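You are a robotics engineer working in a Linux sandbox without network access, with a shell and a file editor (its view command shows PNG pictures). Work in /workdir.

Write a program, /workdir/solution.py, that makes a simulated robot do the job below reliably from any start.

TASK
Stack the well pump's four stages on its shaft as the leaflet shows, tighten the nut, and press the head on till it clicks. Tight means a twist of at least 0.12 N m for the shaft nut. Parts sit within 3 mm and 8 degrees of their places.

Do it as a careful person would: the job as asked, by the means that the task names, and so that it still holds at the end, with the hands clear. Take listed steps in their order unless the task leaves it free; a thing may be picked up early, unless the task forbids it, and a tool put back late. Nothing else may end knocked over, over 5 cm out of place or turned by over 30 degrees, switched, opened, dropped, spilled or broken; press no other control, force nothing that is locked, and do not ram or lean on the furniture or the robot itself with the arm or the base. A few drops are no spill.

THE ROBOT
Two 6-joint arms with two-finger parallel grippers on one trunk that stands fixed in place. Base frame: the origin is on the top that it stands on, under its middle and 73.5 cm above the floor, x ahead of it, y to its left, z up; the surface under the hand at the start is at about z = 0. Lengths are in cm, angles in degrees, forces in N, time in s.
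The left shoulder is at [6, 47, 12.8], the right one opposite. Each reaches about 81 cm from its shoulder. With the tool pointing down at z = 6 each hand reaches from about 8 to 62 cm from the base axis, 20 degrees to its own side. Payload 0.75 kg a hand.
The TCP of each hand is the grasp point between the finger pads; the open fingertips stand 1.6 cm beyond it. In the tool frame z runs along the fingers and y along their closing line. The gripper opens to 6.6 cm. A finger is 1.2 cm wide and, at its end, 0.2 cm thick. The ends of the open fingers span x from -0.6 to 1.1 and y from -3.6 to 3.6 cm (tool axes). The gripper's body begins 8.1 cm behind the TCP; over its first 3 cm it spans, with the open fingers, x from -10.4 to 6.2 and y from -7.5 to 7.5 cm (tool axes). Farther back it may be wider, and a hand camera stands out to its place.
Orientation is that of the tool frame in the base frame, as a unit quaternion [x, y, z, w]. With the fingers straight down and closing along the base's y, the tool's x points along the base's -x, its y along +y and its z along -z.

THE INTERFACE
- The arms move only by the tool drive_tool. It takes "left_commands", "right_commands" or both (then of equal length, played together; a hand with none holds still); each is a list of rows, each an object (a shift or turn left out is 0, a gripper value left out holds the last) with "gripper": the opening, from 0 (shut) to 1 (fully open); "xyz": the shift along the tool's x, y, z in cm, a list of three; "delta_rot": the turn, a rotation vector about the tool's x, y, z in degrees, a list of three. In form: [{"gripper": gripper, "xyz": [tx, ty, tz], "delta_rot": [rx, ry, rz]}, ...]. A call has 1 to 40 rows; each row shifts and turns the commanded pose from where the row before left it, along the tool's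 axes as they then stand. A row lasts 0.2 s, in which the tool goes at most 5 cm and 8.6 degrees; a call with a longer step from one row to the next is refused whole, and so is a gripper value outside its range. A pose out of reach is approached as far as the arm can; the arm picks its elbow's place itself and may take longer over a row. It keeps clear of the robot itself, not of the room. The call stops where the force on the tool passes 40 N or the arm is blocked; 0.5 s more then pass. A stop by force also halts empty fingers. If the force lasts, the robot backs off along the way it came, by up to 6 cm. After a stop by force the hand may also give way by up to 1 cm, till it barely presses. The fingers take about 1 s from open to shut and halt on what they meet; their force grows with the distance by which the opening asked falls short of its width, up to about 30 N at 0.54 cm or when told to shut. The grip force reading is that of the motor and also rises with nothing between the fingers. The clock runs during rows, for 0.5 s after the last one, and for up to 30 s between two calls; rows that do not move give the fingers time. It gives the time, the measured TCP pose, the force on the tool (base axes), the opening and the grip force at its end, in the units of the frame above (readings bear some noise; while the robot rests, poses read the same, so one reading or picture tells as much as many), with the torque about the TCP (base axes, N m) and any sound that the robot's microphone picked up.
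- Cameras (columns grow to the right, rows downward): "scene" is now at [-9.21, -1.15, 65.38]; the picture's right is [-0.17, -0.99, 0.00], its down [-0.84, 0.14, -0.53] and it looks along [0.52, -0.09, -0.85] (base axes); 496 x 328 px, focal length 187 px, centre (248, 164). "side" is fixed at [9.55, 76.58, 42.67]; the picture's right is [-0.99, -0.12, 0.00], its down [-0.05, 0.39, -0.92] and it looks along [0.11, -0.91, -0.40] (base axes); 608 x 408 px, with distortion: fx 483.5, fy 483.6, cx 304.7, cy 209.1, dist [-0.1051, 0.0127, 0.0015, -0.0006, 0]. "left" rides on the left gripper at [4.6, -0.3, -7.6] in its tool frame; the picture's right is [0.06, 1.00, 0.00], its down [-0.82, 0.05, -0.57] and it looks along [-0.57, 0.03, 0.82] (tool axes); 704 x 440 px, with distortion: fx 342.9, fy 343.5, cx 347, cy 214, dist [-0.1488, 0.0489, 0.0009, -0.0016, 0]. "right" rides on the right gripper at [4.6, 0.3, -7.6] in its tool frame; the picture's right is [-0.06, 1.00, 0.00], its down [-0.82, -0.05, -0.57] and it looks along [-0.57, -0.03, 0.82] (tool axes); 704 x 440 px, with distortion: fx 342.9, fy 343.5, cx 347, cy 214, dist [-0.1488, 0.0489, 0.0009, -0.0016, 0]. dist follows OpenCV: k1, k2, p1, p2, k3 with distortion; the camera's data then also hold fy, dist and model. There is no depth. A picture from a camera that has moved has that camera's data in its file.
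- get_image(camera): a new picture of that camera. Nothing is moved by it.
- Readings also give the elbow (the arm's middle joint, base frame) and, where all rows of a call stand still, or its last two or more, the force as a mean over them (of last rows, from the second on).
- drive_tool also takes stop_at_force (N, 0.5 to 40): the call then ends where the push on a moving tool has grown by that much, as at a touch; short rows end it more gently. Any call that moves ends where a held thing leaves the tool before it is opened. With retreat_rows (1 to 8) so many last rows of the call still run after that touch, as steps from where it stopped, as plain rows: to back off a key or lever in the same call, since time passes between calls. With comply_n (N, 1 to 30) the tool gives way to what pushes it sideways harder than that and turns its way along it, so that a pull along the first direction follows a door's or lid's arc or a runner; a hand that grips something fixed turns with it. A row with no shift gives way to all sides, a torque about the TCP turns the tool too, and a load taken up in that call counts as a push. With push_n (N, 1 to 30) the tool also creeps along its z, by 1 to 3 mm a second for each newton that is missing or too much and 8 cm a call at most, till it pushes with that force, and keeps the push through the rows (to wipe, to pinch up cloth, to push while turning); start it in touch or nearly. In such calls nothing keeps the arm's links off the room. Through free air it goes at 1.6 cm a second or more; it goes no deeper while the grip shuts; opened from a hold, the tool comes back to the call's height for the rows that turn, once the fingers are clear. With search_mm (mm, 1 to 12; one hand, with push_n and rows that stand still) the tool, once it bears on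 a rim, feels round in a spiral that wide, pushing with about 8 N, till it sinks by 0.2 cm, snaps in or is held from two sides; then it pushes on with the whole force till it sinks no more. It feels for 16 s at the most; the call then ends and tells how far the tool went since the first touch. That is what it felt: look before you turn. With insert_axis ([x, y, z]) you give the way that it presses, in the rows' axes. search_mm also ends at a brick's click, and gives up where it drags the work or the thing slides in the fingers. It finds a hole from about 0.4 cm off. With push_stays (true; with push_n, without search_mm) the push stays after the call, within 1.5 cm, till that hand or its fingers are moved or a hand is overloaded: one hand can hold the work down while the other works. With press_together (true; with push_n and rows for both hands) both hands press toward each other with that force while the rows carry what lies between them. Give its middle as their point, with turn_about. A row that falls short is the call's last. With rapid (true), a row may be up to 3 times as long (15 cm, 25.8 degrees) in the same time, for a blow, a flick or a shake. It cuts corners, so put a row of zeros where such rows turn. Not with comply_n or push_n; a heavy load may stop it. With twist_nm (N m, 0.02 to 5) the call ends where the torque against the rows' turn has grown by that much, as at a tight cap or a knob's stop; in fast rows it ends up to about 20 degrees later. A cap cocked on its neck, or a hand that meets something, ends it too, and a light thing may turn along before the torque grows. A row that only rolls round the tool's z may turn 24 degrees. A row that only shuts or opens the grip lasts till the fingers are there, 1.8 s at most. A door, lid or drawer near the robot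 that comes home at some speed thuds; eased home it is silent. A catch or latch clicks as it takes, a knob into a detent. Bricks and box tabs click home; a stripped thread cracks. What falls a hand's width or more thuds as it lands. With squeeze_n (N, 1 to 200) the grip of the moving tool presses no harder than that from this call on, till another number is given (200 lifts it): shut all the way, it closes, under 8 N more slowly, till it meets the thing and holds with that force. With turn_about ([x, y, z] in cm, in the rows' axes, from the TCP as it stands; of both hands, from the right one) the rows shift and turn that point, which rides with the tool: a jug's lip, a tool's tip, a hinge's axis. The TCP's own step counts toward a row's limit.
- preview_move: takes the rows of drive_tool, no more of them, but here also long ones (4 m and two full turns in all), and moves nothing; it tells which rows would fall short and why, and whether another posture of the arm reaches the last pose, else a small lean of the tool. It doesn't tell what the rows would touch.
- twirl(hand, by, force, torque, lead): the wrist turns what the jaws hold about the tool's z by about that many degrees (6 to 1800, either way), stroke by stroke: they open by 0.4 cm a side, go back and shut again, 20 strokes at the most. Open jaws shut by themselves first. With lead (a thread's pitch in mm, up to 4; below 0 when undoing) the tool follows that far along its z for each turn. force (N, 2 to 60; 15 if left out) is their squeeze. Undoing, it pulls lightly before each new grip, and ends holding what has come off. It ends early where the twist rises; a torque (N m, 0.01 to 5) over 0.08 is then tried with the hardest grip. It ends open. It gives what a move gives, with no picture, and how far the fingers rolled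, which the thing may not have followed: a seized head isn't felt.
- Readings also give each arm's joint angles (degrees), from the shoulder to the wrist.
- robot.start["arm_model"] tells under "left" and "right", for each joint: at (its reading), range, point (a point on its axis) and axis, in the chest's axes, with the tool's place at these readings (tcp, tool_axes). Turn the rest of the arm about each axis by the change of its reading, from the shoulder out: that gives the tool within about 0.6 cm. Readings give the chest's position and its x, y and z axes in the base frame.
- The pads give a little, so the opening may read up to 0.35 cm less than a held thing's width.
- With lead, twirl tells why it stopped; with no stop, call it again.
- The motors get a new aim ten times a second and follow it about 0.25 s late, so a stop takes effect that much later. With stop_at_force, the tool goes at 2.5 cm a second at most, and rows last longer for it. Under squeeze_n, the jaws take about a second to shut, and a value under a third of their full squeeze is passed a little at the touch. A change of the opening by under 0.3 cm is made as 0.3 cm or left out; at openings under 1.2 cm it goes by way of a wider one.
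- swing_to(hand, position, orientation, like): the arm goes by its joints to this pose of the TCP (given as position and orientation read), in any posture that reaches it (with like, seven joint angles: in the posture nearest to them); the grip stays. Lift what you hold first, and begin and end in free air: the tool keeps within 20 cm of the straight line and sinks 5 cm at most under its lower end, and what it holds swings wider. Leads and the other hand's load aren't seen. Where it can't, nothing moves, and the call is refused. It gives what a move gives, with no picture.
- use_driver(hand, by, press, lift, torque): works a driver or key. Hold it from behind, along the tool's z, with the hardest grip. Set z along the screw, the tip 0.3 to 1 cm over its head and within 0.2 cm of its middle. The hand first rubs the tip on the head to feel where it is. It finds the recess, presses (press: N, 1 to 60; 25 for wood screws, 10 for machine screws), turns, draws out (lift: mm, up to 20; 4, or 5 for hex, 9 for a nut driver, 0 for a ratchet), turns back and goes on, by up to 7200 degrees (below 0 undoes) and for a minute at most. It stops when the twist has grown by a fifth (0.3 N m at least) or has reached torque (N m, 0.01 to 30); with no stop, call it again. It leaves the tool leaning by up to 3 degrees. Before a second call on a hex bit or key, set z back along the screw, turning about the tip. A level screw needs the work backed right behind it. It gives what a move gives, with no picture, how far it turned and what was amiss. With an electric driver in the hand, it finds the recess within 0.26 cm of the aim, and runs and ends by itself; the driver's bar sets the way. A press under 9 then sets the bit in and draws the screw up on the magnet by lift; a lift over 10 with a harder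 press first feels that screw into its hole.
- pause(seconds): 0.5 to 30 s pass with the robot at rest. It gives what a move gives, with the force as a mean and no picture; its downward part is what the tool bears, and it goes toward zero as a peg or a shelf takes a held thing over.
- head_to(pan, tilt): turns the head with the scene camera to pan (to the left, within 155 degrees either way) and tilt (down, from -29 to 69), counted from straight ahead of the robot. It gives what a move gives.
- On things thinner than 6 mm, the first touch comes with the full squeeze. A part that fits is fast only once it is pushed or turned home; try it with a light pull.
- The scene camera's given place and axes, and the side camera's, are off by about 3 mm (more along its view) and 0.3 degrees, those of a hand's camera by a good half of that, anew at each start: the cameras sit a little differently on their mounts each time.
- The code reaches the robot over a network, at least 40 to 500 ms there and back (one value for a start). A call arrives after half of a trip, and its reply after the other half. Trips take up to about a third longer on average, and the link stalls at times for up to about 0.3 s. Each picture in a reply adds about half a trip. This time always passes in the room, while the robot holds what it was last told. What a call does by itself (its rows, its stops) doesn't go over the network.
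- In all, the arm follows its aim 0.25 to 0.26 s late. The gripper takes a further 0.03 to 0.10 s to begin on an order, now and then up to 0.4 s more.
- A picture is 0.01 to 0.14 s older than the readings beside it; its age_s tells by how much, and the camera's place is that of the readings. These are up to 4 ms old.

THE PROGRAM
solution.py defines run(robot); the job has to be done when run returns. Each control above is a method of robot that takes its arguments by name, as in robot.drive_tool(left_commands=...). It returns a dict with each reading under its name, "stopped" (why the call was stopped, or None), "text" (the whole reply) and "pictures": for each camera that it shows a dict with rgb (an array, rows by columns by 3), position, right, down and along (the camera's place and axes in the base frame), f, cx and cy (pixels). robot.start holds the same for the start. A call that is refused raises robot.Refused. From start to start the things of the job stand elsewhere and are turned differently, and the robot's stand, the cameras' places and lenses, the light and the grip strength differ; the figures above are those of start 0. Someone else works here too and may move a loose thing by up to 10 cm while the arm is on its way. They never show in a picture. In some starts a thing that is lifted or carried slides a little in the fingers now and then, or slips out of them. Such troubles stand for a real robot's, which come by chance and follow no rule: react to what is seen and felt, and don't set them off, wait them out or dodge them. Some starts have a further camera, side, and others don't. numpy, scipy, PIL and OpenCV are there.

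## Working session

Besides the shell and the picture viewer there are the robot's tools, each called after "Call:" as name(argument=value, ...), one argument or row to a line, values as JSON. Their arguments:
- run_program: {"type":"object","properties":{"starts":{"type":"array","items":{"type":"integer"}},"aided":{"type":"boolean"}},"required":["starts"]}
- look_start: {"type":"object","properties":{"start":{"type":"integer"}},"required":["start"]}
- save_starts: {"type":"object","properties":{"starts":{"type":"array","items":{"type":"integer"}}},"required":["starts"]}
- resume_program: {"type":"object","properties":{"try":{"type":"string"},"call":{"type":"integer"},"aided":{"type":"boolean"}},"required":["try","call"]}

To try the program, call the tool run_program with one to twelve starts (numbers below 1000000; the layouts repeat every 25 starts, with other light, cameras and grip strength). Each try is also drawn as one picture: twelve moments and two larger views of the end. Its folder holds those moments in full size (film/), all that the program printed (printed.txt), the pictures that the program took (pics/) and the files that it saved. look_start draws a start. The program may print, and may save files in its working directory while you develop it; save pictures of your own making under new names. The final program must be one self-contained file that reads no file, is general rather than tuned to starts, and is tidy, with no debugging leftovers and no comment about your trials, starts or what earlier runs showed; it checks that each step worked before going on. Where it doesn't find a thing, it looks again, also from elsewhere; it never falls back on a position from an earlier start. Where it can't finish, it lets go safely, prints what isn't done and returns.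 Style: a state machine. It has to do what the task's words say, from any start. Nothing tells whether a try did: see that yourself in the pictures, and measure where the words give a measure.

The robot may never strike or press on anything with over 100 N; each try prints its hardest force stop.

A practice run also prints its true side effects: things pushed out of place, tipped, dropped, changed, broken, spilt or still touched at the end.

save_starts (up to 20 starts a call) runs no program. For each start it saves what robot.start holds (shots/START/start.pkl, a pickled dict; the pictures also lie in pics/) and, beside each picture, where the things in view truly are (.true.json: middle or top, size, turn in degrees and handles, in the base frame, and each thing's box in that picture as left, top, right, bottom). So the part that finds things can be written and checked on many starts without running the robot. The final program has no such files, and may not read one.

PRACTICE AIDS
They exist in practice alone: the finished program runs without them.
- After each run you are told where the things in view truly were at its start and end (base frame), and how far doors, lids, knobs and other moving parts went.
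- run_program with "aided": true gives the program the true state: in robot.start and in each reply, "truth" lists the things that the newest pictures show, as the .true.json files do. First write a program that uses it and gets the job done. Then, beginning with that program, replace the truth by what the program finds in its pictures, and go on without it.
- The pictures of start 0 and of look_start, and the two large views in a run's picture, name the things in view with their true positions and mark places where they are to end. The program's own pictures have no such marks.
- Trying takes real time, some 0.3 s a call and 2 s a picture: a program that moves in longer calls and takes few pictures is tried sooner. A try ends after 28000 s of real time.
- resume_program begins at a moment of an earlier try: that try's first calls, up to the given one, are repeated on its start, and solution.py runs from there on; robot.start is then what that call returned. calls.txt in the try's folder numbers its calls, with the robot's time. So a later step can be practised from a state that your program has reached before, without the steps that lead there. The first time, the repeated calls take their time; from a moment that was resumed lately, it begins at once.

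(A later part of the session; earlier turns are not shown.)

```bash
cd /workdir && sed -n '/choose 14/,/choose 15/p' runs/024_start114/log.txt | cut -c1-200 | head -75; sed -n '/choose 7/,/choose 8/p' runs/024_start114/log.txt | cut -c1-200
```

```text
[493] t=0 real=2128 choose 14
[493] t=0 real=2129 inspect 14
    examine was(31.5,17.1,2.1)0.92 -> was(31.9,17.1,2.1)0.89 
   washer right mid [31.87 17.09  2.14] yaw 0 lean 0.1 sc 0.89 tooltilt 32
[495] t=0 real=2137 pick 14
Step 15, washer: the fingers missed it
   open 2.56 force 32.8 pad in part [ 0.09  0.16 -0.25]
[500] t=954 real=2148 recover 14
[504] t=960 real=2190 survey 14
    nut(19.8,-27.2,1.9)0.88 hea(36.0,-48.5,3.1)0.65 was(31.6,17.0,2.1)0.91 busL(31.1,15.6,2.1)0.34 looks 32
[507] t=0 real=2204 choose 14
[508] t=973 real=2209 inspect 14
    examine was(31.6,17.0,2.1)0.91 -> was(31.9,17.1,2.1)0.87 
   washer right mid [31.87 17.09  2.14] yaw 0 lean 0.2 sc 0.87 tooltilt 32
[510] t=0 real=2218 pick 14
Step 15, washer: the fingers missed it
   open 2.56 force 33.3 pad in part [ 0.09  0.16 -0.25]
[517] t=992 real=2234 recover 14
[521] t=998 real=2281 survey 14
    nut(19.8,-27.2,1.9)0.88 hea(36.0,-48.5,3.1)0.65 was(31.6,17.1,2.1)0.92 busL(33.2,0.5,2.7)0.40 busL(31.1,15.6,2.1)0.34 looks 33
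[524] t=0 real=2294 choose 14
[525] t=1013 real=2300 inspect 14
    examine was(31.6,17.1,2.1)0.92 -> was(31.8,17.1,2.1)0.88 
   washer right mid [31.85 17.07  2.13] yaw 0 lean 0.0 sc 0.88 tooltilt 32
[527] t=0 real=2308 pick 14
Step 15, washer: the fingers missed it
   open 2.56 force 33.5 pad in part [ 0.09  0.16 -0.25]
[532] t=1027 real=2318 recover 14
[536] t=1033 real=2327 survey 14
    nut(19.8,-27.2,1.9)0.88 hea(36.0,-48.5,3.1)0.65 was(31.6,17.1,2.1)0.92 busL(33.2,0.5,2.7)0.40 busL(31.1,15.6,2.1)0.34 looks 34
[539] t=0 real=2338 choose 14
[540] t=1047 real=2344 inspect 14
    examine was(31.6,17.1,2.1)0.92 -> was(31.9,17.1,2.2)0.86 
   washer right mid [31.87 17.07  2.16] yaw 1 lean 0.2 sc 0.86 tooltilt 32
[542] t=0 real=2352 pick 14
Step 15, washer: the fingers missed it
   open 2.56 force 33.3 pad in part [ 0.09  0.16 -0.25]
[545] t=1060 real=2360 recover 14
[549] t=1065 real=2367 survey 14
    nut(19.8,-27.2,1.9)0.88 hea(36.0,-48.5,3.1)0.65 was(31.6,17.0,2.1)0.90 busL(33.2,0.5,2.7)0.40 looks 35
[552] t=0 real=2379 choose 14
[553] t=1078 real=2384 inspect 14
    examine was(31.6,17.0,2.1)0.90 -> was(31.9,17.1,2.1)0.74 
   washer right mid [31.93 17.09  2.13] yaw 0 lean 0.1 sc 0.74 tooltilt 36
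[555] t=0 real=2393 pick 14
   open 1.69 force 33.2 pad in part [0.47 0.45 0.12]
[559] t=1094 real=2434 carry 14
[560] t=1098 real=2441 line_up 14
   washer right mid [ 35.15 -14.38  20.79] yaw -0 lean 3.6 sc 0.51 tooltilt 40 axis [-0.   -0.01  0.  ] pad [0.4  0.36 0.07]
[561] t=0 real=2443 hang_washer 14
    g [-0.2  -0.16 19.43] 1.69
    g [ 0.04  0.07 17.38] 1.69
[565] t=1109 real=2509 release 14
[568] t=1114 real=2528 check 14
    follow 1.5 True [0.13 0.2 ] yaw -0.1
   washer right mid [ 35.08 -14.34  16.85] yaw 0 lean 0.7 sc 0.58 tooltilt 40 rise -0.05
[569] t=0 real=2530 next_part 14
[569] t=0 real=2530 choose 15
[274] t=0 real=890 choose 7
[275] t=502 real=895 inspect 7
    examine spa(35.1,21.2,1.8)0.90 -> spa(35.0,20.9,1.9)0.47 
   spacer left mid [34.96 20.92  1.86] yaw -0 lean 0.1 sc 0.47 tooltilt 44
[277] t=0 real=902 pick 7
   open 1.48 force 33.1 pad in part [0.23 0.23 0.42]
[282] t=516 real=914 carry 7
[283] t=524 real=927 line_up 7
   spacer left mid [ 34.96 -14.47  21.57] yaw -106 lean 16.1 sc 0.40 tooltilt 60 axis [ 0.08 -0.05  0.  ] pad [0.13 0.15 0.45]
[284] t=0 real=928 lower 7
    g [ 0.03  0.   19.07] 1.48
    g [ 0.11 -0.05 18.45] 1.48
    g [ 0.08 -0.07 18.41] 1.48
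    WIGGLE [ 0.01 -0.09 17.76] 1.48
    g [ 0.01 -0.06 16.96] 1.48
    g [ 0.05 -0.12 16.82] 1.48
    WIGGLE [-0.04  0.01 16.19] 1.48
    g [-0.05 -0.02 15.54] 1.48
    g [-0.05 -0.04 14.35] 1.48
    g [-0.05 -0.06 13.16] 1.48
    g [-0.04 -0.07 11.91] 1.48
    g [-0.04 -0.07 11.91] 1.48
Step 8, spacer: a pose is out of the left arm's reach
[297] t=557 real=1048 recover 7
    follow 11 True [ 0.06 -0.02] yaw 0.0
[302] t=0 real=1088 carry 7
[304] t=583 real=1105 line_up 7
   spacer left mid [ 35.32 -14.63  20.95] yaw -105 lean 6.3 sc 0.54 tooltilt 54 axis [ 0.07 -0.    0.  ] pad [-0.21 -0.18  0.55]
[305] t=0 real=1107 lower 7
    g [-0.03  0.08 19.23] 1.48
    g [ 0.08 -0.13 18.21] 1.48
    g [ 0.07 -0.17 17.7 ] 1.48
    g [ 0.04 -0.2  17.22] 1.48
    g [ 0.08 -0.18 16.8 ] 1.48
    g [ 0.13 -0.28 16.6 ] 1.48
    WIGGLE [ 0.19 -0.34 15.69] 1.48
    g [ 0.16 -0.33 15.17] 1.48
    g [ 0.13 -0.35 13.58] 1.48
    g [ 0.15 -0.36 12.12] 1.48
    g [ 0.16 -0.44 11.75] 1.48
[318] t=607 real=1198 release 7
[321] t=612 real=1209 check 7
    follow 1.5 False [ 0.06 -0.02] yaw 0.0
   spacer left mid [ 34.98 -14.48  12.38] yaw 0 lean 0.8 sc 0.53 tooltilt 54 rise 0.08
[322] t=0 real=1212 next_part 7
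[322] t=0 real=1212 choose 8
```

```bash
cd /workdir && sed -n '/choose 11/,/choose 12/p' runs/024_start109/log.txt | cut -c1-200; sed -n '/choose 16/,$p' runs/024_start110/log.txt | cut -c1-200
```

```text
[365] t=0 real=1328 choose 11
[365] t=0 real=1328 inspect 11
    examine dif(34.6,-50.0,2.5)0.64 -> dif(34.5,-50.1,2.5)0.70 
   diffuser right mid [ 34.54 -50.06   2.52] yaw -3 lean 1.1 sc 0.70 tooltilt 16
[367] t=0 real=1335 pick 11
   open 5.85 force 32.5 pad in part [ 0.01 -0.06  1.17]
[372] t=786 real=1349 carry 11
[373] t=793 real=1360 line_up 11
Step 12, diffuser: it is not in the fingers as it was
   diffuser right mid [ 35.53 -10.07  21.74] yaw 121 lean 17.5 sc 0.28 tooltilt 16 axis [0. 0. 0.] pad [ 0.01 -0.06  1.17]
[374] t=0 real=1363 recover 11
    follow 11 True [-0.    0.03] yaw -0.0
[379] t=0 real=1384 carry 11
[381] t=818 real=1400 line_up 11
Step 12, diffuser: it is not in the fingers as it was
   diffuser right mid [ 35.54 -10.03  21.82] yaw 121 lean 18.5 sc 0.29 tooltilt 16 axis [0. 0. 0.] pad [ 0.01 -0.06  1.17]
[382] t=0 real=1402 recover 11
    follow 11 True [-0.02  0.05] yaw -0.1
[387] t=0 real=1423 carry 11
[389] t=843 real=1440 line_up 11
Step 12, diffuser: it is not in the fingers as it was
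   diffuser right mid [ 35.55 -10.1   21.78] yaw 120 lean 18.0 sc 0.27 tooltilt 16 axis [0. 0. 0.] pad [ 0.01 -0.06  1.17]
[390] t=0 real=1442 recover 11
    follow 11 True [-0.04  0.05] yaw -0.1
[395] t=0 real=1463 put_back 11
[401] t=875 real=1488 survey 11
    hea(32.3,-35.7,3.2)0.62 spi(47.3,-17.5,2.5)0.69 dif(34.8,-49.9,2.5)0.60 bus(27.6,29.4,2.0)0.81 nut(28.0,-45.1,2.0)0.75 was(32.7,21.5,2.1)0.91 looks 30
[403] t=0 real=1493 choose 11
[403] t=0 real=1494 inspect 11
    examine dif(34.8,-49.9,2.5)0.60 -> dif(34.9,-49.8,2.5)0.74 
   diffuser right mid [ 34.86 -49.82   2.45] yaw -3 lean 0.3 sc 0.74 tooltilt 10
[405] t=0 real=1501 pick 11
   open 5.85 force 32.8 pad in part [ 0.01 -0.05  1.1 ]
[410] t=895 real=1511 carry 11
[411] t=902 real=1523 line_up 11
   diffuser right mid [ 35.35 -10.07  22.05] yaw 119 lean 1.7 sc 0.59 tooltilt 11 axis [0. 0. 0.] pad [ 0.01 -0.13  1.07]
[412] t=0 real=1525 lower 11
    g [ 0.08  0.03 19.07] 5.85
    g [ 0.08  0.   17.63] 5.85
    g [ 0.1   0.04 16.78] 5.85
    g [-0.   -0.   15.82] 5.85
    g [ 0.02  0.02 15.05] 5.85
    g [ 0.05  0.1  13.31] 5.85
    g [ 0.06  0.1  12.31] 5.85
[423] t=922 real=1565 release 11
[426] t=927 real=1592 check 11
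    follow 1.5 True [-0.  0.] yaw 0.0
   diffuser right mid [35.56 -9.93 13.7 ] yaw -0 lean 0.2 sc 0.61 tooltilt 11 rise -0.10
[427] t=0 real=1594 next_part 11
[427] t=0 real=1594 choose 12
[511] t=0 real=3004 choose 16
[511] t=0 real=3004 inspect 16
    examine hea(52.2,-27.5,2.9)0.67 -> hea(52.2,-27.2,3.2)0.70 
   head right mid [ 52.2  -27.19   3.16] yaw 27 lean 22.1 sc 0.70 tooltilt 28
[513] t=0 real=3010 pick 16
   open 3.54 force 32.9 pad in part [0.1 0.  3. ]
[517] t=1106 real=3020 carry 16
[518] t=1111 real=3034 line_up 16
   head right mid [34.69  0.35 22.66] yaw 60 lean 0.4 sc 0.71 tooltilt 28 axis [0. 0. 0.] pad [ 0.08 -0.    2.96]
[519] t=0 real=3039 lower 16
    g [-0.01 -0.08 19.  ] 3.54
    g [ 0.01 -0.02 17.68] 3.54
    g [-0.06  0.03 17.37] 3.54
[523] t=1119 real=3100 press 16
    push [ 0.5  0.9 -8. ] [-0.2  -0.19 17.1 ] lean 0.2 
    push [  1.    1.7 -14. ] [-0.26 -0.33 16.96] lean 0.6 
    push [  1.6   2.6 -19. ] [-0.28 -0.37 16.92] lean 0.8 
    push [  1.8   3.  -23. ] [-0.33 -0.39 16.91] lean 0.8 
    push [  0.   0. -26.] [-0.41 -0.53 16.77] lean 1.4 
    push [  3.6   6.  -26. ] [-0.39 -0.51 16.76] lean 1.4 
    push [  2.1   3.4 -29. ] [-0.41 -0.51 16.74] lean 1.5 
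    push [ -0.5   5.  -26. ] [-0.44 -0.47 16.73] lean 1.8 
    push [  4.6   1.9 -26. ] [-0.4  -0.56 16.73] lean 1.9 
[532] t=1144 real=3319 release 16
[535] t=1150 real=3349 check 16
    follow 1.5 False [0.08 0.02] yaw -0.2
    follow 11 True [-0.05 -0.06] yaw -0.2
    follow 11 True [ 0.01 -0.09] yaw -0.3
Step 17, head: it is not home
   head right mid [34.58  0.04 18.89] yaw -1 lean 3.7 sc 0.67 tooltilt 28 rise 0.10
[540] t=0 real=3361 retake 16
[541] t=1162 real=3363 pick 16
   open 3.54 force 33.3 pad in part [0.06 0.11 3.15]
[545] t=1171 real=3396 carry 16
[546] t=1172 real=3406 line_up 16
   head right mid [34.7   0.19 22.59] yaw -0 lean 3.0 sc 0.72 tooltilt 25 axis [0. 0. 0.] pad [0.06 0.1  3.07]
[547] t=0 real=3409 lower 16
    g [ 0.08 -0.02 19.22] 3.57
    g [ 0.06  0.18 17.79] 3.57
    g [ 0.09  0.21 17.73] 3.57
    WIGGLE [ 0.06  0.28 17.68] 3.54
    g [ 0.08  0.31 17.69] 3.54
    g [ 0.05  0.12 18.4 ] 3.54
    g [-0.08  0.32 17.75] 3.54
    g [-0.06  0.32 17.72] 3.54
    WIGGLE [-0.07  0.22 17.69] 3.54
    g [-0.08  0.23 17.68] 3.54
    g [ 0.1  -0.03 18.43] 3.54
    g [ 0.13  0.06 17.72] 3.54
    g [ 0.18  0.16 17.64] 3.54
[568] t=1227 real=3810 press 16
    push [ 0.5  0.9 -8. ] [ 0.14  0.04 17.46] lean 0.9 
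   !call 570 drive_tool None | t: 1232.1 left_position: [30.14, 51.06, 25.38] left_orientation: [-0.103, 0.995, -0.008, 0.013] left_ft_force: [0.1, 0.5, 0.2] lef | ['heard: snap']
    push [  1.    1.7 -14. ] [ 0.04 -0.09 17.1 ] lean 0.3 snap
[570] t=1232 real=3852 release 16
[573] t=1237 real=3870 check 16
    follow 1.5 False [ 0.01 -0.09] yaw -0.3
   head right mid [34.62  0.14 18.76] yaw -4 lean 0.6 sc 0.68 tooltilt 25 rise -0.04
[574] t=0 real=3872 next_part 16
[574] t=0 real=3872 finish 16
The pump is assembled.
END done 16 real 3878 ['16hea/check: it is not home']
```

```bash
cd /workdir && wc -l src/* && cat build.sh && cat src/10_basics* src/20_view* src/30_arm*
```

```text
  170 src/10_basics.py
  117 src/20_view.py
  310 src/30_arm.py
  213 src/40_pump.py
  175 src/50_parts.py
  178 src/60_room.py
  152 src/70_search.py
  553 src/80_job.py
 1868 total
#!/bin/bash
cd /workdir; cat src/*.py "$@" > solution.py; python3 -c "import ast;ast.parse(open('solution.py').read())"; wc -l solution.py
"""Builds the four-stage well pump: stacks the parts, tightens the nut, presses the head on.

Lengths are in cm and angles in radians unless a name says otherwise.  The world frame is the
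base frame as tied to the pump: each arm is calibrated against the pump with its own camera.
"""
from contextlib import suppress
from dataclasses import dataclass, field, replace
from functools import lru_cache

import cv2
import numpy as np
from scipy.spatial.transform import Rotation

DEG = np.pi / 180
UP = np.array([0.0, 0.0, 1.0])


class Trouble(Exception):
    """A step did not work."""


class Stopped(Trouble):
    """The robot ended a move early."""


# ---------------------------------------------------------------- geometry

def vec(*values):
    return np.array(values, float)


def unit(v):
    return v / np.maximum(np.linalg.norm(v, axis=-1, keepdims=True), 1e-12)


def dist(a, b):
    return float(np.linalg.norm(np.subtract(a, b)))


def wrap(angle, period=2 * np.pi):
    return (angle + period / 2) % period - period / 2


def rot_x(a):
    return np.array([[1, 0, 0], [0, np.cos(a), -np.sin(a)], [0, np.sin(a), np.cos(a)]])


def rot_y(a):
    return np.array([[np.cos(a), 0, np.sin(a)], [0, 1, 0], [-np.sin(a), 0, np.cos(a)]])


def rot_z(a):
    return np.array([[np.cos(a), -np.sin(a), 0], [np.sin(a), np.cos(a), 0], [0, 0, 1]])


def rot(v):
    return cv2.Rodrigues(np.asarray(v, float))[0]


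def rot_vector(R):
    return Rotation.from_matrix(R).as_rotvec()


def turn_onto(a, b):
    """The least rotation that takes direction a to direction b."""
    axis = np.cross(a, b)
    return rot(unit(axis) * np.arctan2(np.linalg.norm(axis), a @ b))


def heading_of(v):
    return float(np.arctan2(v[1], v[0]))


def hand_axes(heading, tilt):
    """Tool axes with the fingers pointing down and leaning by `tilt` toward `heading`."""
    return rot_z(heading) @ rot_y(np.pi - tilt)


@dataclass
class Pose:
    p: np.ndarray
    R: np.ndarray = field(default_factory=lambda: np.eye(3))

    def __mul__(self, other):
        return Pose(self.p + self.R @ other.p, self.R @ other.R)

    def __call__(self, points):
        return np.asarray(points, float) @ self.R.T + self.p

    @property
    def inverse(self):
        return Pose(-self.R.T @ self.p, self.R.T)

    @property
    def axis(self):
        return self.R[:, 2]

    def shifted(self, by):
        return Pose(self.p + by, self.R)

    def nudged(self, x):
        """Shifted by x[:3] and turned by x[3:6], both in the axes of the outer frame."""
        return Pose(self.p + x[:3], rot(x[3:6]) @ self.R)

    def offset_from(self, other):
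        return np.r_[self.p - other.p, rot_vector(self.R @ other.R.T)]


def jacobian(function, x, step=1e-5):
    y = function(x)
    return y, np.stack([(function(x + step * e) - y) / step for e in np.eye(len(x))], -1)


def level_shifts(reach, step):
    """Horizontal shifts on a grid within a circle."""
    steps = step * np.arange(-int(reach / step), int(reach / step) + 1)
    shifts = np.stack(np.meshgrid(steps, steps, [0]), -1).reshape(-1, 3)
    return shifts[np.linalg.norm(shifts, axis=1) <= reach]


# Outlines are arrays [n, 2, 3]: a point on an edge and a second one just along that edge.

def arc(radius, z, count=36, middle=0.0, span=2 * np.pi, centre=(0, 0)):
    a = middle + span * ((np.arange(count) + 0.5) / count - 0.5)
    a = np.stack([a, a + 0.01], 1)
    return np.stack([centre[0] + radius * np.cos(a), centre[1] + radius * np.sin(a), z + 0 * a], -1)


def line(a, b, count=12):
    t = (np.arange(count) + 0.5) / count
    return np.asarray(a, float) + np.stack([t, t + 1e-3], 1)[..., None] * np.subtract(b, a)


def hexagon(flats, z, count=6):
    """A hexagon with a corner on the x axis; the ends of its sides are left out."""
    c = [rot_z(k * 60 * DEG) @ vec(flats / np.sqrt(3), 0, z) for k in range(7)]
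    return np.concatenate([line(0.9 * a + 0.1 * b, 0.1 * a + 0.9 * b, count) for a, b in zip(c, c[1:])])


def flanks(radius, low, high, eye, count=8):
    """The two straight sides of a cylinder round the z axis, as seen from `eye`."""
    spread = np.arccos(min(radius / max(np.hypot(*eye[:2]), 1e-6), 1))
    feet = [rot_z(heading_of(eye) + s * spread) @ vec(radius, 0, 0) for s in (-1, 1)]
    return np.concatenate([line(f + low * UP, f + high * UP, count) for f in feet])


def cylinder(radius, low, high, centre=(0, 0)):
    """Points round the two ends of an upright cylinder."""
    return np.concatenate([arc(radius, z, 16, centre=centre)[:, 0] for z in (low, high)])


def unhidden(edges, eye, cylinders):
    """An outline without what some cylinders (radius, low, high) round the z axis hide from `eye`."""
    for shape in cylinders:
        edges = edges[~behind_cylinder(edges[:, 0], eye, *shape)]
    return edges


def behind_cylinder(points, eye, radius, low, high):
    """Which points a cylinder round the z axis hides from `eye`."""
    ray = eye - points
    a = np.maximum((ray[:, :2] ** 2).sum(1), 1e-9)
    b = (ray[:, :2] * points[:, :2]).sum(1) / a
    root = b * b - ((points[:, :2] ** 2).sum(1) - radius ** 2) / a
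    half = np.sqrt(np.maximum(root, 0))
    caps = (vec(low, high)[:, None] - points[:, 2]) / np.where(np.abs(ray[:, 2]) < 1e-6, 1e-6, ray[:, 2])
    enter = np.maximum(np.maximum(-b - half, caps.min(0)), 0.01)
    return (root > 0) & (enter < np.minimum(np.minimum(-b + half, caps.max(0)), 1))


# ---------------------------------------------------------------- pictures

@dataclass
class Fit:
    x: np.ndarray
    information: np.ndarray
    support: float          # share of the visible outline that lies on an edge
    seen: int               # number of outline points in view


class View:
    """A picture with its lens and its camera's pose; measures outlines against its edges."""

    def __init__(self, picture, pose=None):
        self.rgb = np.asarray(picture["rgb"])
        self.focal = vec(picture["f"], picture.get("fy", picture["f"]))
        self.centre = vec(picture["cx"], picture["cy"])
        self.lens = np.asarray(picture.get("dist", np.zeros(5)), float)
        axes = np.array([picture["right"], picture["down"], picture["along"]], float).T
        self.pose = pose or Pose(np.array(picture["position"], float), axes)
        self.open = np.zeros(self.rgb.shape[:2], np.float32)
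        self.open[3:-3, 3:-3] = 1
        self.light = self.rgb * np.float32(0.65 / np.percentile(self.rgb.max(2), 90))
        self.slopes = {}

    def pixels(self, points):
        """Pixels of points given in the camera's frame."""
        depth = np.maximum(points[..., 2], 1e-3)
        x, y = np.clip(points[..., 0] / depth, -2, 2), np.clip(points[..., 1] / depth, -2, 2)
        k, rr = self.lens, x * x + y * y
        gain = 1 + rr * (k[0] + rr * (k[1] + rr * k[4]))
        return np.stack([x * gain + 2 * k[2] * x * y + k[3] * (rr + 2 * x * x),
                         y * gain + k[2] * (rr + 2 * y * y) + 2 * k[3] * x * y], -1) * self.focal + self.centre

    def project(self, points):
        return self.pixels(self.pose.inverse(points))

    def ground(self, pixels, z):
        """The world points at height z that these pixels show."""
        matrix = np.array([[self.focal[0], 0, self.centre[0]], [0, self.focal[1], self.centre[1]], [0, 0, 1]])
        flat = cv2.undistortPoints(np.reshape(pixels, (-1, 1, 2)).astype(float), matrix, self.lens)[:, 0]
        rays = np.c_[flat, np.ones(len(flat))] @ self.pose.R.T
        return self.pose.p + rays * ((z - self.pose.p[2]) / np.minimum(rays[:, 2:], -1e-3))

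    @staticmethod
    def sample(image, pixels):
        shape = pixels.shape[:-1]
        where = pixels.reshape(shape[0], -1, 2).astype(np.float32)
        return cv2.remap(image, where, None, cv2.INTER_LINEAR).reshape(shape + image.shape[2:])

    def shows(self, pixels):
        return self.sample(self.open, pixels) > 0.99

    def mask(self, points):
        """Leaves out what lies within the hull of some world points."""
        local = self.pose.inverse(points)
        if np.any(local[:, 2] > 1):
            cv2.fillConvexPoly(self.open, cv2.convexHull(self.pixels(local[local[:, 2] > 1]).round().astype(np.int32)), 0)

    def slope(self, pixels, blur):
        """Colour gradients along x and y, and the gain that evens out dark and bright places."""
        if blur not in self.slopes:
            soft = cv2.GaussianBlur(self.light, (0, 0), blur)
            self.slopes[blur] = [cv2.Scharr(soft, -1, 1, 0), cv2.Scharr(soft, -1, 0, 1),
                                 np.float32(np.hypot(blur, 1) / 80) / np.sqrt(soft.mean(2) + 0.01)]
        return [self.sample(g, pixels) for g in self.slopes[blur]]

    @staticmethod
    def normals(pixels):
        return unit(pixels[..., 1, :] - pixels[..., 0, :])[..., ::-1] * vec(1, -1)

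    def match(self, outlines, blur=1.5, scale=0.02):
        """How well each of many outlines [m, n, 2, 3] (camera frame) lies along edges, 0 to 1."""
        scores = []
        for first in range(0, len(outlines), 2000):
            pixels = self.pixels(outlines[first:first + 2000].astype(np.float32))
            n, at = self.normals(pixels).astype(np.float32), pixels[..., 0, :]
            gx, gy, gain = self.slope(at, blur)
            across = gain * np.linalg.norm(gx * n[..., :1] + gy * n[..., 1:], axis=-1)
            along = gain * np.linalg.norm(gx * n[..., 1:] - gy * n[..., :1], axis=-1)
            visible = self.shows(at)
            value = np.maximum(across - along, 0) / (across + scale) * visible
            scores.append(value.sum(1) / np.maximum(visible.sum(1), 0.6 * visible.shape[1]))
        return np.concatenate(scores)

    def nearest_edges(self, at, n, reach):
        """Distance along n to the best edge within reach, and that edge's strength."""
        t = np.arange(-reach - 1, reach + 1.01, 0.5)
        gx, gy, gain = self.slope(at[:, None] + t[:, None] * n[:, None], 0.7)
        s = np.linalg.norm(gx * n[:, None, :1] + gy * n[:, None, 1:], axis=-1)
        peaks = np.zeros_like(s)
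        peaks[:, 2:-2] = (gain * s)[:, 2:-2] * (s[:, 2:-2] >= s[:, 1:-3]) * (s[:, 2:-2] > s[:, 3:-1])
        best = np.clip(np.argmax(peaks * np.exp(-(t / reach) ** 2), 1), 2, len(t) - 3)
        rows = np.arange(len(at))
        a, b, c = s[rows, best - 2], s[rows, best], s[rows, best + 2]
        return t[best] + np.clip(0.5 * (a - c) / np.minimum(a - 2 * b + c, -1e-6), -0.5, 0.5), peaks[rows, best]

    def fit(self, outline, x, spread, reaches=(4, 3, 2, 2, 1.5), faint=0.01):
        """Moves outline(x) (camera frame) onto the edges; x is expected within `spread` of zero."""
        x, prior = np.array(x, float), np.diag(np.asarray(spread, float) ** -2)
        for reach in reaches:
            pixels = self.pixels(outline(x))
            at, n = pixels[:, 0], self.normals(pixels)
            visible = self.shows(at)
            gap, strength = self.nearest_edges(at, n, reach)
            _, J = jacobian(lambda z: (self.pixels(outline(z)[:, 0]) * n).sum(1), x)
            trust = visible * (strength > faint) * strength / (strength + faint) / 0.5 ** 2
            step = np.zeros(len(x))
            for width in (reach / 2, reach / 4, reach / 4):
                weight = trust / (1 + ((gap - J @ step) / width) ** 2) ** 1.5
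                information = J.T @ (J * weight[:, None])
                step = np.linalg.solve(information + prior, J.T @ (weight * gap) - prior @ x)
            x += step
        hits = (trust > 0) & (np.abs(gap - J @ step) < 0.7)
        return Fit(x, information, hits.sum() / max(visible.sum(), 1), int(visible.sum()))


# ---------------------------------------------------------------- arms

UPPER_ARM, FOREARM, HAND = 30.585, 30.0, 19.97
UPPER_ARM_LEAN = 11.227 * DEG
STRETCH = 59.7                  # farthest that the wrist is taken from the shoulder
JAW = 6.6                       # widest opening
PAD = vec(0.31, 0, 1.6)         # the point between the fingertips, in the tool frame
TOOL_IN_WRIST = np.array([[0.0, 0, 1], [0, 1, 0], [-1, 0, 0]])
STIFFNESS = vec(43, 265, 227, 10.4, 37, 10.4)       # of the joints, N m per radian
LIMITS = DEG * np.array([[-170, -95, 12, -160, 10, -165], [170, 66, 162, 160, 121, 165]])
# A finger in the tool frame, y counted from its inner face: the two corners of its end,
# a point up its far edge and two points on its outer contour.
FINGER = np.array([[0.757, 0, 1.6], [-0.138, 0, 1.6], [-1.789, 0.458, -2.899],
                   [0.853, 0.276, 1.495], [1.561, 1.753, -2.0]])
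CAMERA_IN_TOOL = {"left": Pose(vec(4.65, -0.30, -7.62), rot(DEG * vec(-28.1, -26.42, 83.6))),
                  "right": Pose(vec(4.61, 0.31, -7.58), rot(DEG * vec(-26.9, -28.5, 90.2)))}
# Expected size of an arm's errors: joint zeros, shift of the arm, shift and turn of its camera.
ERROR_SPREAD = np.r_[DEG * vec(2, 0.5, 0.5, 3, 3, 3), [1.2] * 3, [0.16] * 3, [0.16 * DEG] * 3]


def finger_points(opening, side):
    return (FINGER + vec(0, opening / 2, 0)) * vec(1, side, 1)


class Arm:
    """Kinematics, calibration and motion of one arm.

    Joint vectors are the motors' angles, signed alike for both arms; poses are true poses.
    """

    def __init__(self, robot, side):
        self.robot, self.side = robot, side
        model = robot.start["arm_model"][side]
        self.sign = np.sign(model["axis"][0][2])
        self.shoulder = np.add(model["point"][1], robot.start["chest position"]).round(1)
        self.errors = np.zeros(len(ERROR_SPREAD))
        self.sightings = []
        self.finger_fit = None
        self.heard = ""                     # sounds since they were last cleared
        self.read(robot.start)
        self.aim = self.joints.copy()       # where the motors are told to be
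        self.target = self.joints.copy()    # where the last move was meant to end
        self.bias = np.zeros(6)             # learnt correction of the aim's lead

    # -- kinematics

    def chain(self, q):
        """Elbow, wrist and tool pose of an arm without errors."""
        base = rot_z(q[0])
        elbow = self.shoulder + base @ rot_y(q[1] + UPPER_ARM_LEAN) @ (UPPER_ARM * UP)
        fore = base @ rot_y(q[1] + q[2] - np.pi / 2)
        wrist = elbow + FOREARM * fore[:, 0]
        R = fore @ rot_x(q[3]) @ rot_y(q[4]) @ rot_x(q[5]) @ TOOL_IN_WRIST
        return elbow, wrist, Pose(wrist + HAND * R[:, 2], R)

    def tool_at(self, q, errors=None):
        errors = self.errors if errors is None else errors
        return self.chain(q + errors[:6])[2].shifted(errors[6:9])

    def camera_mount(self, errors=None):
        return CAMERA_IN_TOOL[self.side].nudged((self.errors if errors is None else errors)[9:])

    def camera_at(self, q, errors=None):
        return self.tool_at(q, errors) * self.camera_mount(errors)

    def solve(self, pose, spare=0.0):
        """Joints that bring the tool to a pose, or None."""
        wrist = pose.p - self.errors[6:9] - HAND * pose.axis - self.shoulder
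        reach = np.linalg.norm(wrist)
        if not 14 < reach < STRETCH - spare or np.hypot(*wrist[:2]) < 10:
            return None
        lean = np.arctan2(np.hypot(*wrist[:2]), wrist[2])
        inner = np.arccos((reach ** 2 + UPPER_ARM ** 2 - FOREARM ** 2) / (2 * reach * UPPER_ARM))
        bend = np.arccos((reach ** 2 - UPPER_ARM ** 2 - FOREARM ** 2) / (2 * UPPER_ARM * FOREARM))
        q = [heading_of(wrist), lean - inner - UPPER_ARM_LEAN, bend + UPPER_ARM_LEAN]
        M = (rot_z(q[0]) @ rot_y(q[1] + q[2] - np.pi / 2)).T @ pose.R @ TOOL_IN_WRIST.T
        q += [np.arctan2(M[1, 0], -M[2, 0]), np.arccos(np.clip(M[0, 0], -1, 1)), np.arctan2(M[0, 1], M[0, 2])]
        q = np.array(q) - self.errors[:6]
        return q if np.all((LIMITS[0] < q) & (q < LIMITS[1])) else None

    def raised(self, q, height):
        """The same posture with the tool up at a height: lifted straight, or else from the shoulder."""
        tool = self.tool_at(q)
        rise = max(height - tool.p[2], 0)
        lifted = self.solve(tool.shifted(rise * UP))
        return lifted if lifted is not None else q - vec(0, rise / dist(tool.p[:2], self.shoulder[:2]), 0, 0, 0, 0)

    def bearing(self, point):
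        return heading_of(np.subtract(point[:2], self.shoulder[:2]))

    @property
    def tool(self):
        return self.tool_at(self.joints)

    # -- readings

    def read(self, reply):
        """Takes in a reply; the finer pose reading sharpens the rounded joint angles."""
        self.reply = reply
        q = DEG * np.array(reply[self.side + "_joint angles"])[[0, 1, 3, 4, 5, 6]]
        q[[0, 3, 5]] *= self.sign
        told = Pose(np.array(reply[self.side + "_position"], float),
                    Rotation.from_quat(reply[self.side + "_orientation"]).as_matrix())
        scale = np.r_[[0.008] * 3, [0.0007] * 3]
        miss, J = jacobian(lambda z: self.chain(z)[2].offset_from(told) / scale, q)
        self.joints = q - np.linalg.solve(J.T @ J + np.eye(6) / 0.0006 ** 2, J.T @ miss)
        self.opening = reply[self.side + "_gripper_width"]
        self.twist = -np.dot(reply[self.side + "_moment"], told.axis)      # against a right-hand roll, N m
        self.heard += str(reply.get("heard") or "")
        return reply

    @property
    def clicked(self):
        return "snap" in self.heard or "click" in self.heard

    def look(self):
        """A picture from the hand's camera with the fingers masked out."""
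        reply = self.robot.get_image(camera=self.side)
        if self.side + "_position" in reply:
            self.read(reply)
        view = View(reply["pictures"][self.side], self.camera_at(self.joints))
        view.joints, view.opening = self.joints.copy(), self.opening
        if self.finger_fit:
            self.mask_fingers(view)
        return view

    def mask_fingers(self, view):
        height, width = view.open.shape
        for side in (-1, 1):
            near, far, up, tip, back = finger_points(view.opening, side)
            contour = np.r_[np.linspace(back, tip, 6), [near], np.linspace(far, far + 1.4 * (up - far), 8)]
            pixels = view.pixels(self.camera_mount().inverse(contour))
            rim = width * (0.5 + side)
            shape = np.r_[[[rim, pixels[0, 1]]], pixels, [[pixels[-1, 0], height], [rim, height]]].round()
            cv2.fillPoly(view.open, [shape.astype(np.int32)], 0)
            cv2.polylines(view.open, [shape.astype(np.int32)], True, 0, 7)
        if view.opening < 4.5:
            view.open[int(0.8 * height):] = 0

    # -- calibration

    def find_fingers(self, view):
        """Measures where the camera sits on the hand from the edges of the fingers."""
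        edges = []
        for side in (-1, 1):
            near, far, up, tip, back = finger_points(view.opening, side)
            for a, b, count in ((near, far, 12), (far, up, 20), (tip, back, 16)):
                edges.append(line(a + 0.15 * unit(b - a), b - 0.1 * unit(b - a), count))
        edges, mount = np.concatenate(edges), CAMERA_IN_TOOL[self.side]
        steps = np.linspace(-0.5, 0.5, 11)
        shifts = np.stack(np.meshgrid(steps, steps, steps), -1).reshape(-1, 3)
        best = shifts[np.argmax(view.match(mount.inverse(edges - shifts[:, None, None]), 2.5, 0.1))]
        fit = view.fit(lambda x: mount.nudged(x).inverse(edges), np.r_[best, 0, 0, 0], ERROR_SPREAD[9:],
                       (6, 4, 3, 2, 2), faint=0.03)
        if fit.support > 0.7:
            self.finger_fit = fit
            self.errors[9:] = fit.x
            view.pose = self.camera_at(view.joints)
            self.mask_fingers(view)

    def learn(self, view, camera, information):
        """Adds a measured camera pose and fits the arm's errors to all measured so far."""
        own_error = np.diag(np.r_[[0.025] * 3, [0.04 * DEG] * 3] ** 2)
        weight = np.linalg.inv(np.linalg.inv(information + 1e-4 * np.eye(6)) + own_error)
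        self.sightings = self.sightings[:10] + self.sightings[10:][-9:] + [(view.joints, camera, weight)]
        for _ in range(3):
            H, b = np.diag(ERROR_SPREAD ** -2), -self.errors / ERROR_SPREAD ** 2
            H[9:, 9:] += self.finger_fit.information
            b[9:] += self.finger_fit.information @ (self.finger_fit.x - self.errors[9:])
            terms = [(*jacobian(lambda e: self.camera_at(q, e).offset_from(seen), self.errors), w)
                     for q, seen, w in self.sightings]
            step = np.zeros(len(b))
            for limit in (1e9, 100, 30):
                trust = [1 / (1 + (m + J @ step) @ w @ (m + J @ step) / limit) for m, J, w in terms]
                step = np.linalg.solve(H + sum(t * J.T @ w @ J for t, (m, J, w) in zip(trust, terms)),
                                       b - sum(t * J.T @ w @ m for t, (m, J, w) in zip(trust, terms)))
            self.errors = self.errors + step
            if np.abs(step / ERROR_SPREAD).max() < 0.2:
                break

    # -- motion

    def lead(self, q, way):
        """By how much the aim has to lead the joints: against gravity and, going `way`, friction."""
        reach = dist(self.chain(q)[2].p[:2], self.shoulder[:2])
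        sag = vec(0, -0.0195 * reach, -0.45, 0, 0, 0)
        friction = vec(0.12, 0.011 * reach, 0.25, 0.1, 0.08, 0.08)
        return DEG * (sag + way * friction) + self.bias

    def drive(self, aims, jaws=None, **options):
        """Plays joint aims, one a row.  `jaws` is one opening in cm, or one for each row."""
        jaws = jaws if np.ndim(jaws) else [jaws] * len(aims)
        for first in range(0, len(aims), 40):
            rows, last = [], self.chain(self.aim)[2]
            for aim, opening in zip(aims[first:first + 40], jaws[first:first + 40]):
                pose = self.chain(aim)[2]
                step = last.inverse * pose
                rows.append({"xyz": step.p.round(5).tolist(),
                             "delta_rot": (rot_vector(step.R) / DEG).round(5).tolist()})
                if opening is not None:
                    rows[-1]["gripper"] = float(np.clip(opening / JAW, 0, 1))
                last = pose
            self.read(self.robot.drive_tool(**{self.side + "_commands": rows}, **options))
            self.aim = aim.copy()
            if self.reply["stopped"]:
                why = self.reply["stopped"]
                self.rest()
                raise Stopped(f"the {self.side} arm was stopped: {why}")
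        return self.reply

    def rest(self):
        """Sets the aim to where the arm is, so that both sides agree on it again."""
        aim = self.joints + self.lead(self.joints, 0)
        pose = self.chain(aim)[2]
        try:
            self.read(self.robot.swing_to(hand=self.side, position=pose.p.tolist(),
                                          orientation=Rotation.from_matrix(pose.R).as_quat().tolist()))
            self.aim = aim
        except self.robot.Refused:
            self.aim = self.joints.copy()

    def rows_along(self, aims, pace):
        """Row-sized steps through joint aims, easing in and out; pace 1 is the fastest."""
        fine = np.concatenate([np.linspace(a, b, 9)[1:] for a, b in zip([self.aim] + aims, aims)])
        fine = np.r_[[self.aim], fine]
        poses = [self.chain(q)[2] for q in fine]
        moves = np.array([b.offset_from(a) for a, b in zip(poses, poses[1:])])
        cost = np.max([np.linalg.norm(moves[:, :3], axis=1) / 4.2, np.linalg.norm(moves[:, 3:], axis=1) / (7.6 * DEG),
                       np.abs(np.diff(fine, axis=0)).max(1) / (11 * DEG)], 0) / pace
        along = np.r_[0, np.cumsum(cost + 1e-9)]
        speeds = np.ones(int(along[-1]) + 1)
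        if along[-1] > 1:
            speeds = np.r_[0.4, speeds, 0.5, 0.15]
        marks = np.cumsum(speeds) / speeds.sum() * along[-1]
        return list(np.stack([np.interp(marks, along, column) for column in fine.T], 1))

    def follow(self, path, pace=1.0, jaws=None, still=1, **options):
        """Moves through joint waypoints."""
        aims, way, last = [], np.zeros(6), self.joints
        for q in path:
            moving = np.abs(q - last) > 0.04 * DEG
            way, last = np.where(moving, np.sign(q - last), way), np.where(moving, q, last)
            aims.append(q + self.lead(q, way))
        self.target = path[-1]
        rows = self.rows_along(aims, pace)
        return self.drive(rows + [rows[-1]] * still, jaws, **options)

    def straight(self, start, goal, spacing=0.7):
        """Joint waypoints along a straight move."""
        move = goal.offset_from(start)
        count = int(np.linalg.norm(move[:3]) / spacing + np.linalg.norm(move[3:]) / (6 * DEG)) + 1
        return self.through([start.nudged(move * (k + 1) / count) for k in range(count)])

    def through(self, poses):
        path = [self.solve(pose, spare=-0.6) for pose in poses]
        if any(q is None for q in path):
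            raise Trouble(f"a pose is out of the {self.side} arm's reach")
        return path

    def glide(self, *poses, pace=0.3, **options):
        """Moves in straight lines through poses."""
        path = [q for a, b in zip((self.tool,) + poses, poses) for q in self.straight(a, b)]
        return self.follow(path, pace, **options)

    def trim(self):
        """Learns from the last move, made in free air, what lead the joints need."""
        miss = self.target - self.joints
        if np.abs(miss).max() > 4 * DEG:
            self.bias[:] = 0
            self.rest()
            raise Trouble(f"the {self.side} arm did not get where it was sent")
        self.bias = np.clip(self.bias + 0.5 * miss, -2 * DEG, 2 * DEG)

    def settle(self, goal, point, across, height=0.15, tries=8):
        """Corrects the arm till a point of the tool is within `across` and `height` of its goal."""
        def miss(q):
            tool = self.tool_at(q)
            return np.r_[(tool(point) - goal(point)) / vec(across, across, height),
                         rot_vector(tool.R @ goal.R.T) / (1.2 * DEG)]
        for _ in range(tries):
            error, J = jacobian(miss, self.joints)
            if max(np.hypot(*error[:2]), abs(error[2]), np.linalg.norm(error[3:])) < 1:
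                return True
            step = -np.linalg.solve(J.T @ J + np.diag((DEG * vec(1, 1, 1, 4, 4, 4)) ** -2), J.T @ error)
            self.follow([self.joints + step], 0.5)
            self.trim()
        return False

    def push(self, q, point, force):
        """From the posture q, leans on what a point of the tool touches with a force (N, world axes)."""
        _, J = jacobian(lambda z: self.tool_at(z)(point), q)
        give = J.T @ force / 100 / STIFFNESS
        rows = self.rows_along([q + self.lead(q, np.sign(give)) + give], 0.15)
        return self.drive(rows + [rows[-1]] * 3)

    def roll(self, angle, pace, jaws, twist=None):
        """Sets the jaws, then rolls the hand about its own axis; False if a twist (N m) ends that early."""
        rolls = np.linspace(0, angle, int(abs(angle) / (pace * 23 * DEG)) + 2)
        try:
            self.drive([self.aim + vec(0, 0, 0, 0, 0, a) for a in rolls], jaws, **({"twist_nm": twist} if twist else {}))
        except Stopped as stop:
            if "torque" not in str(stop):
                raise
            return False
        return True

    def set_jaws(self, opening, still=0, **options):
        return self.drive([self.aim] * (1 + still), opening, **options)
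```

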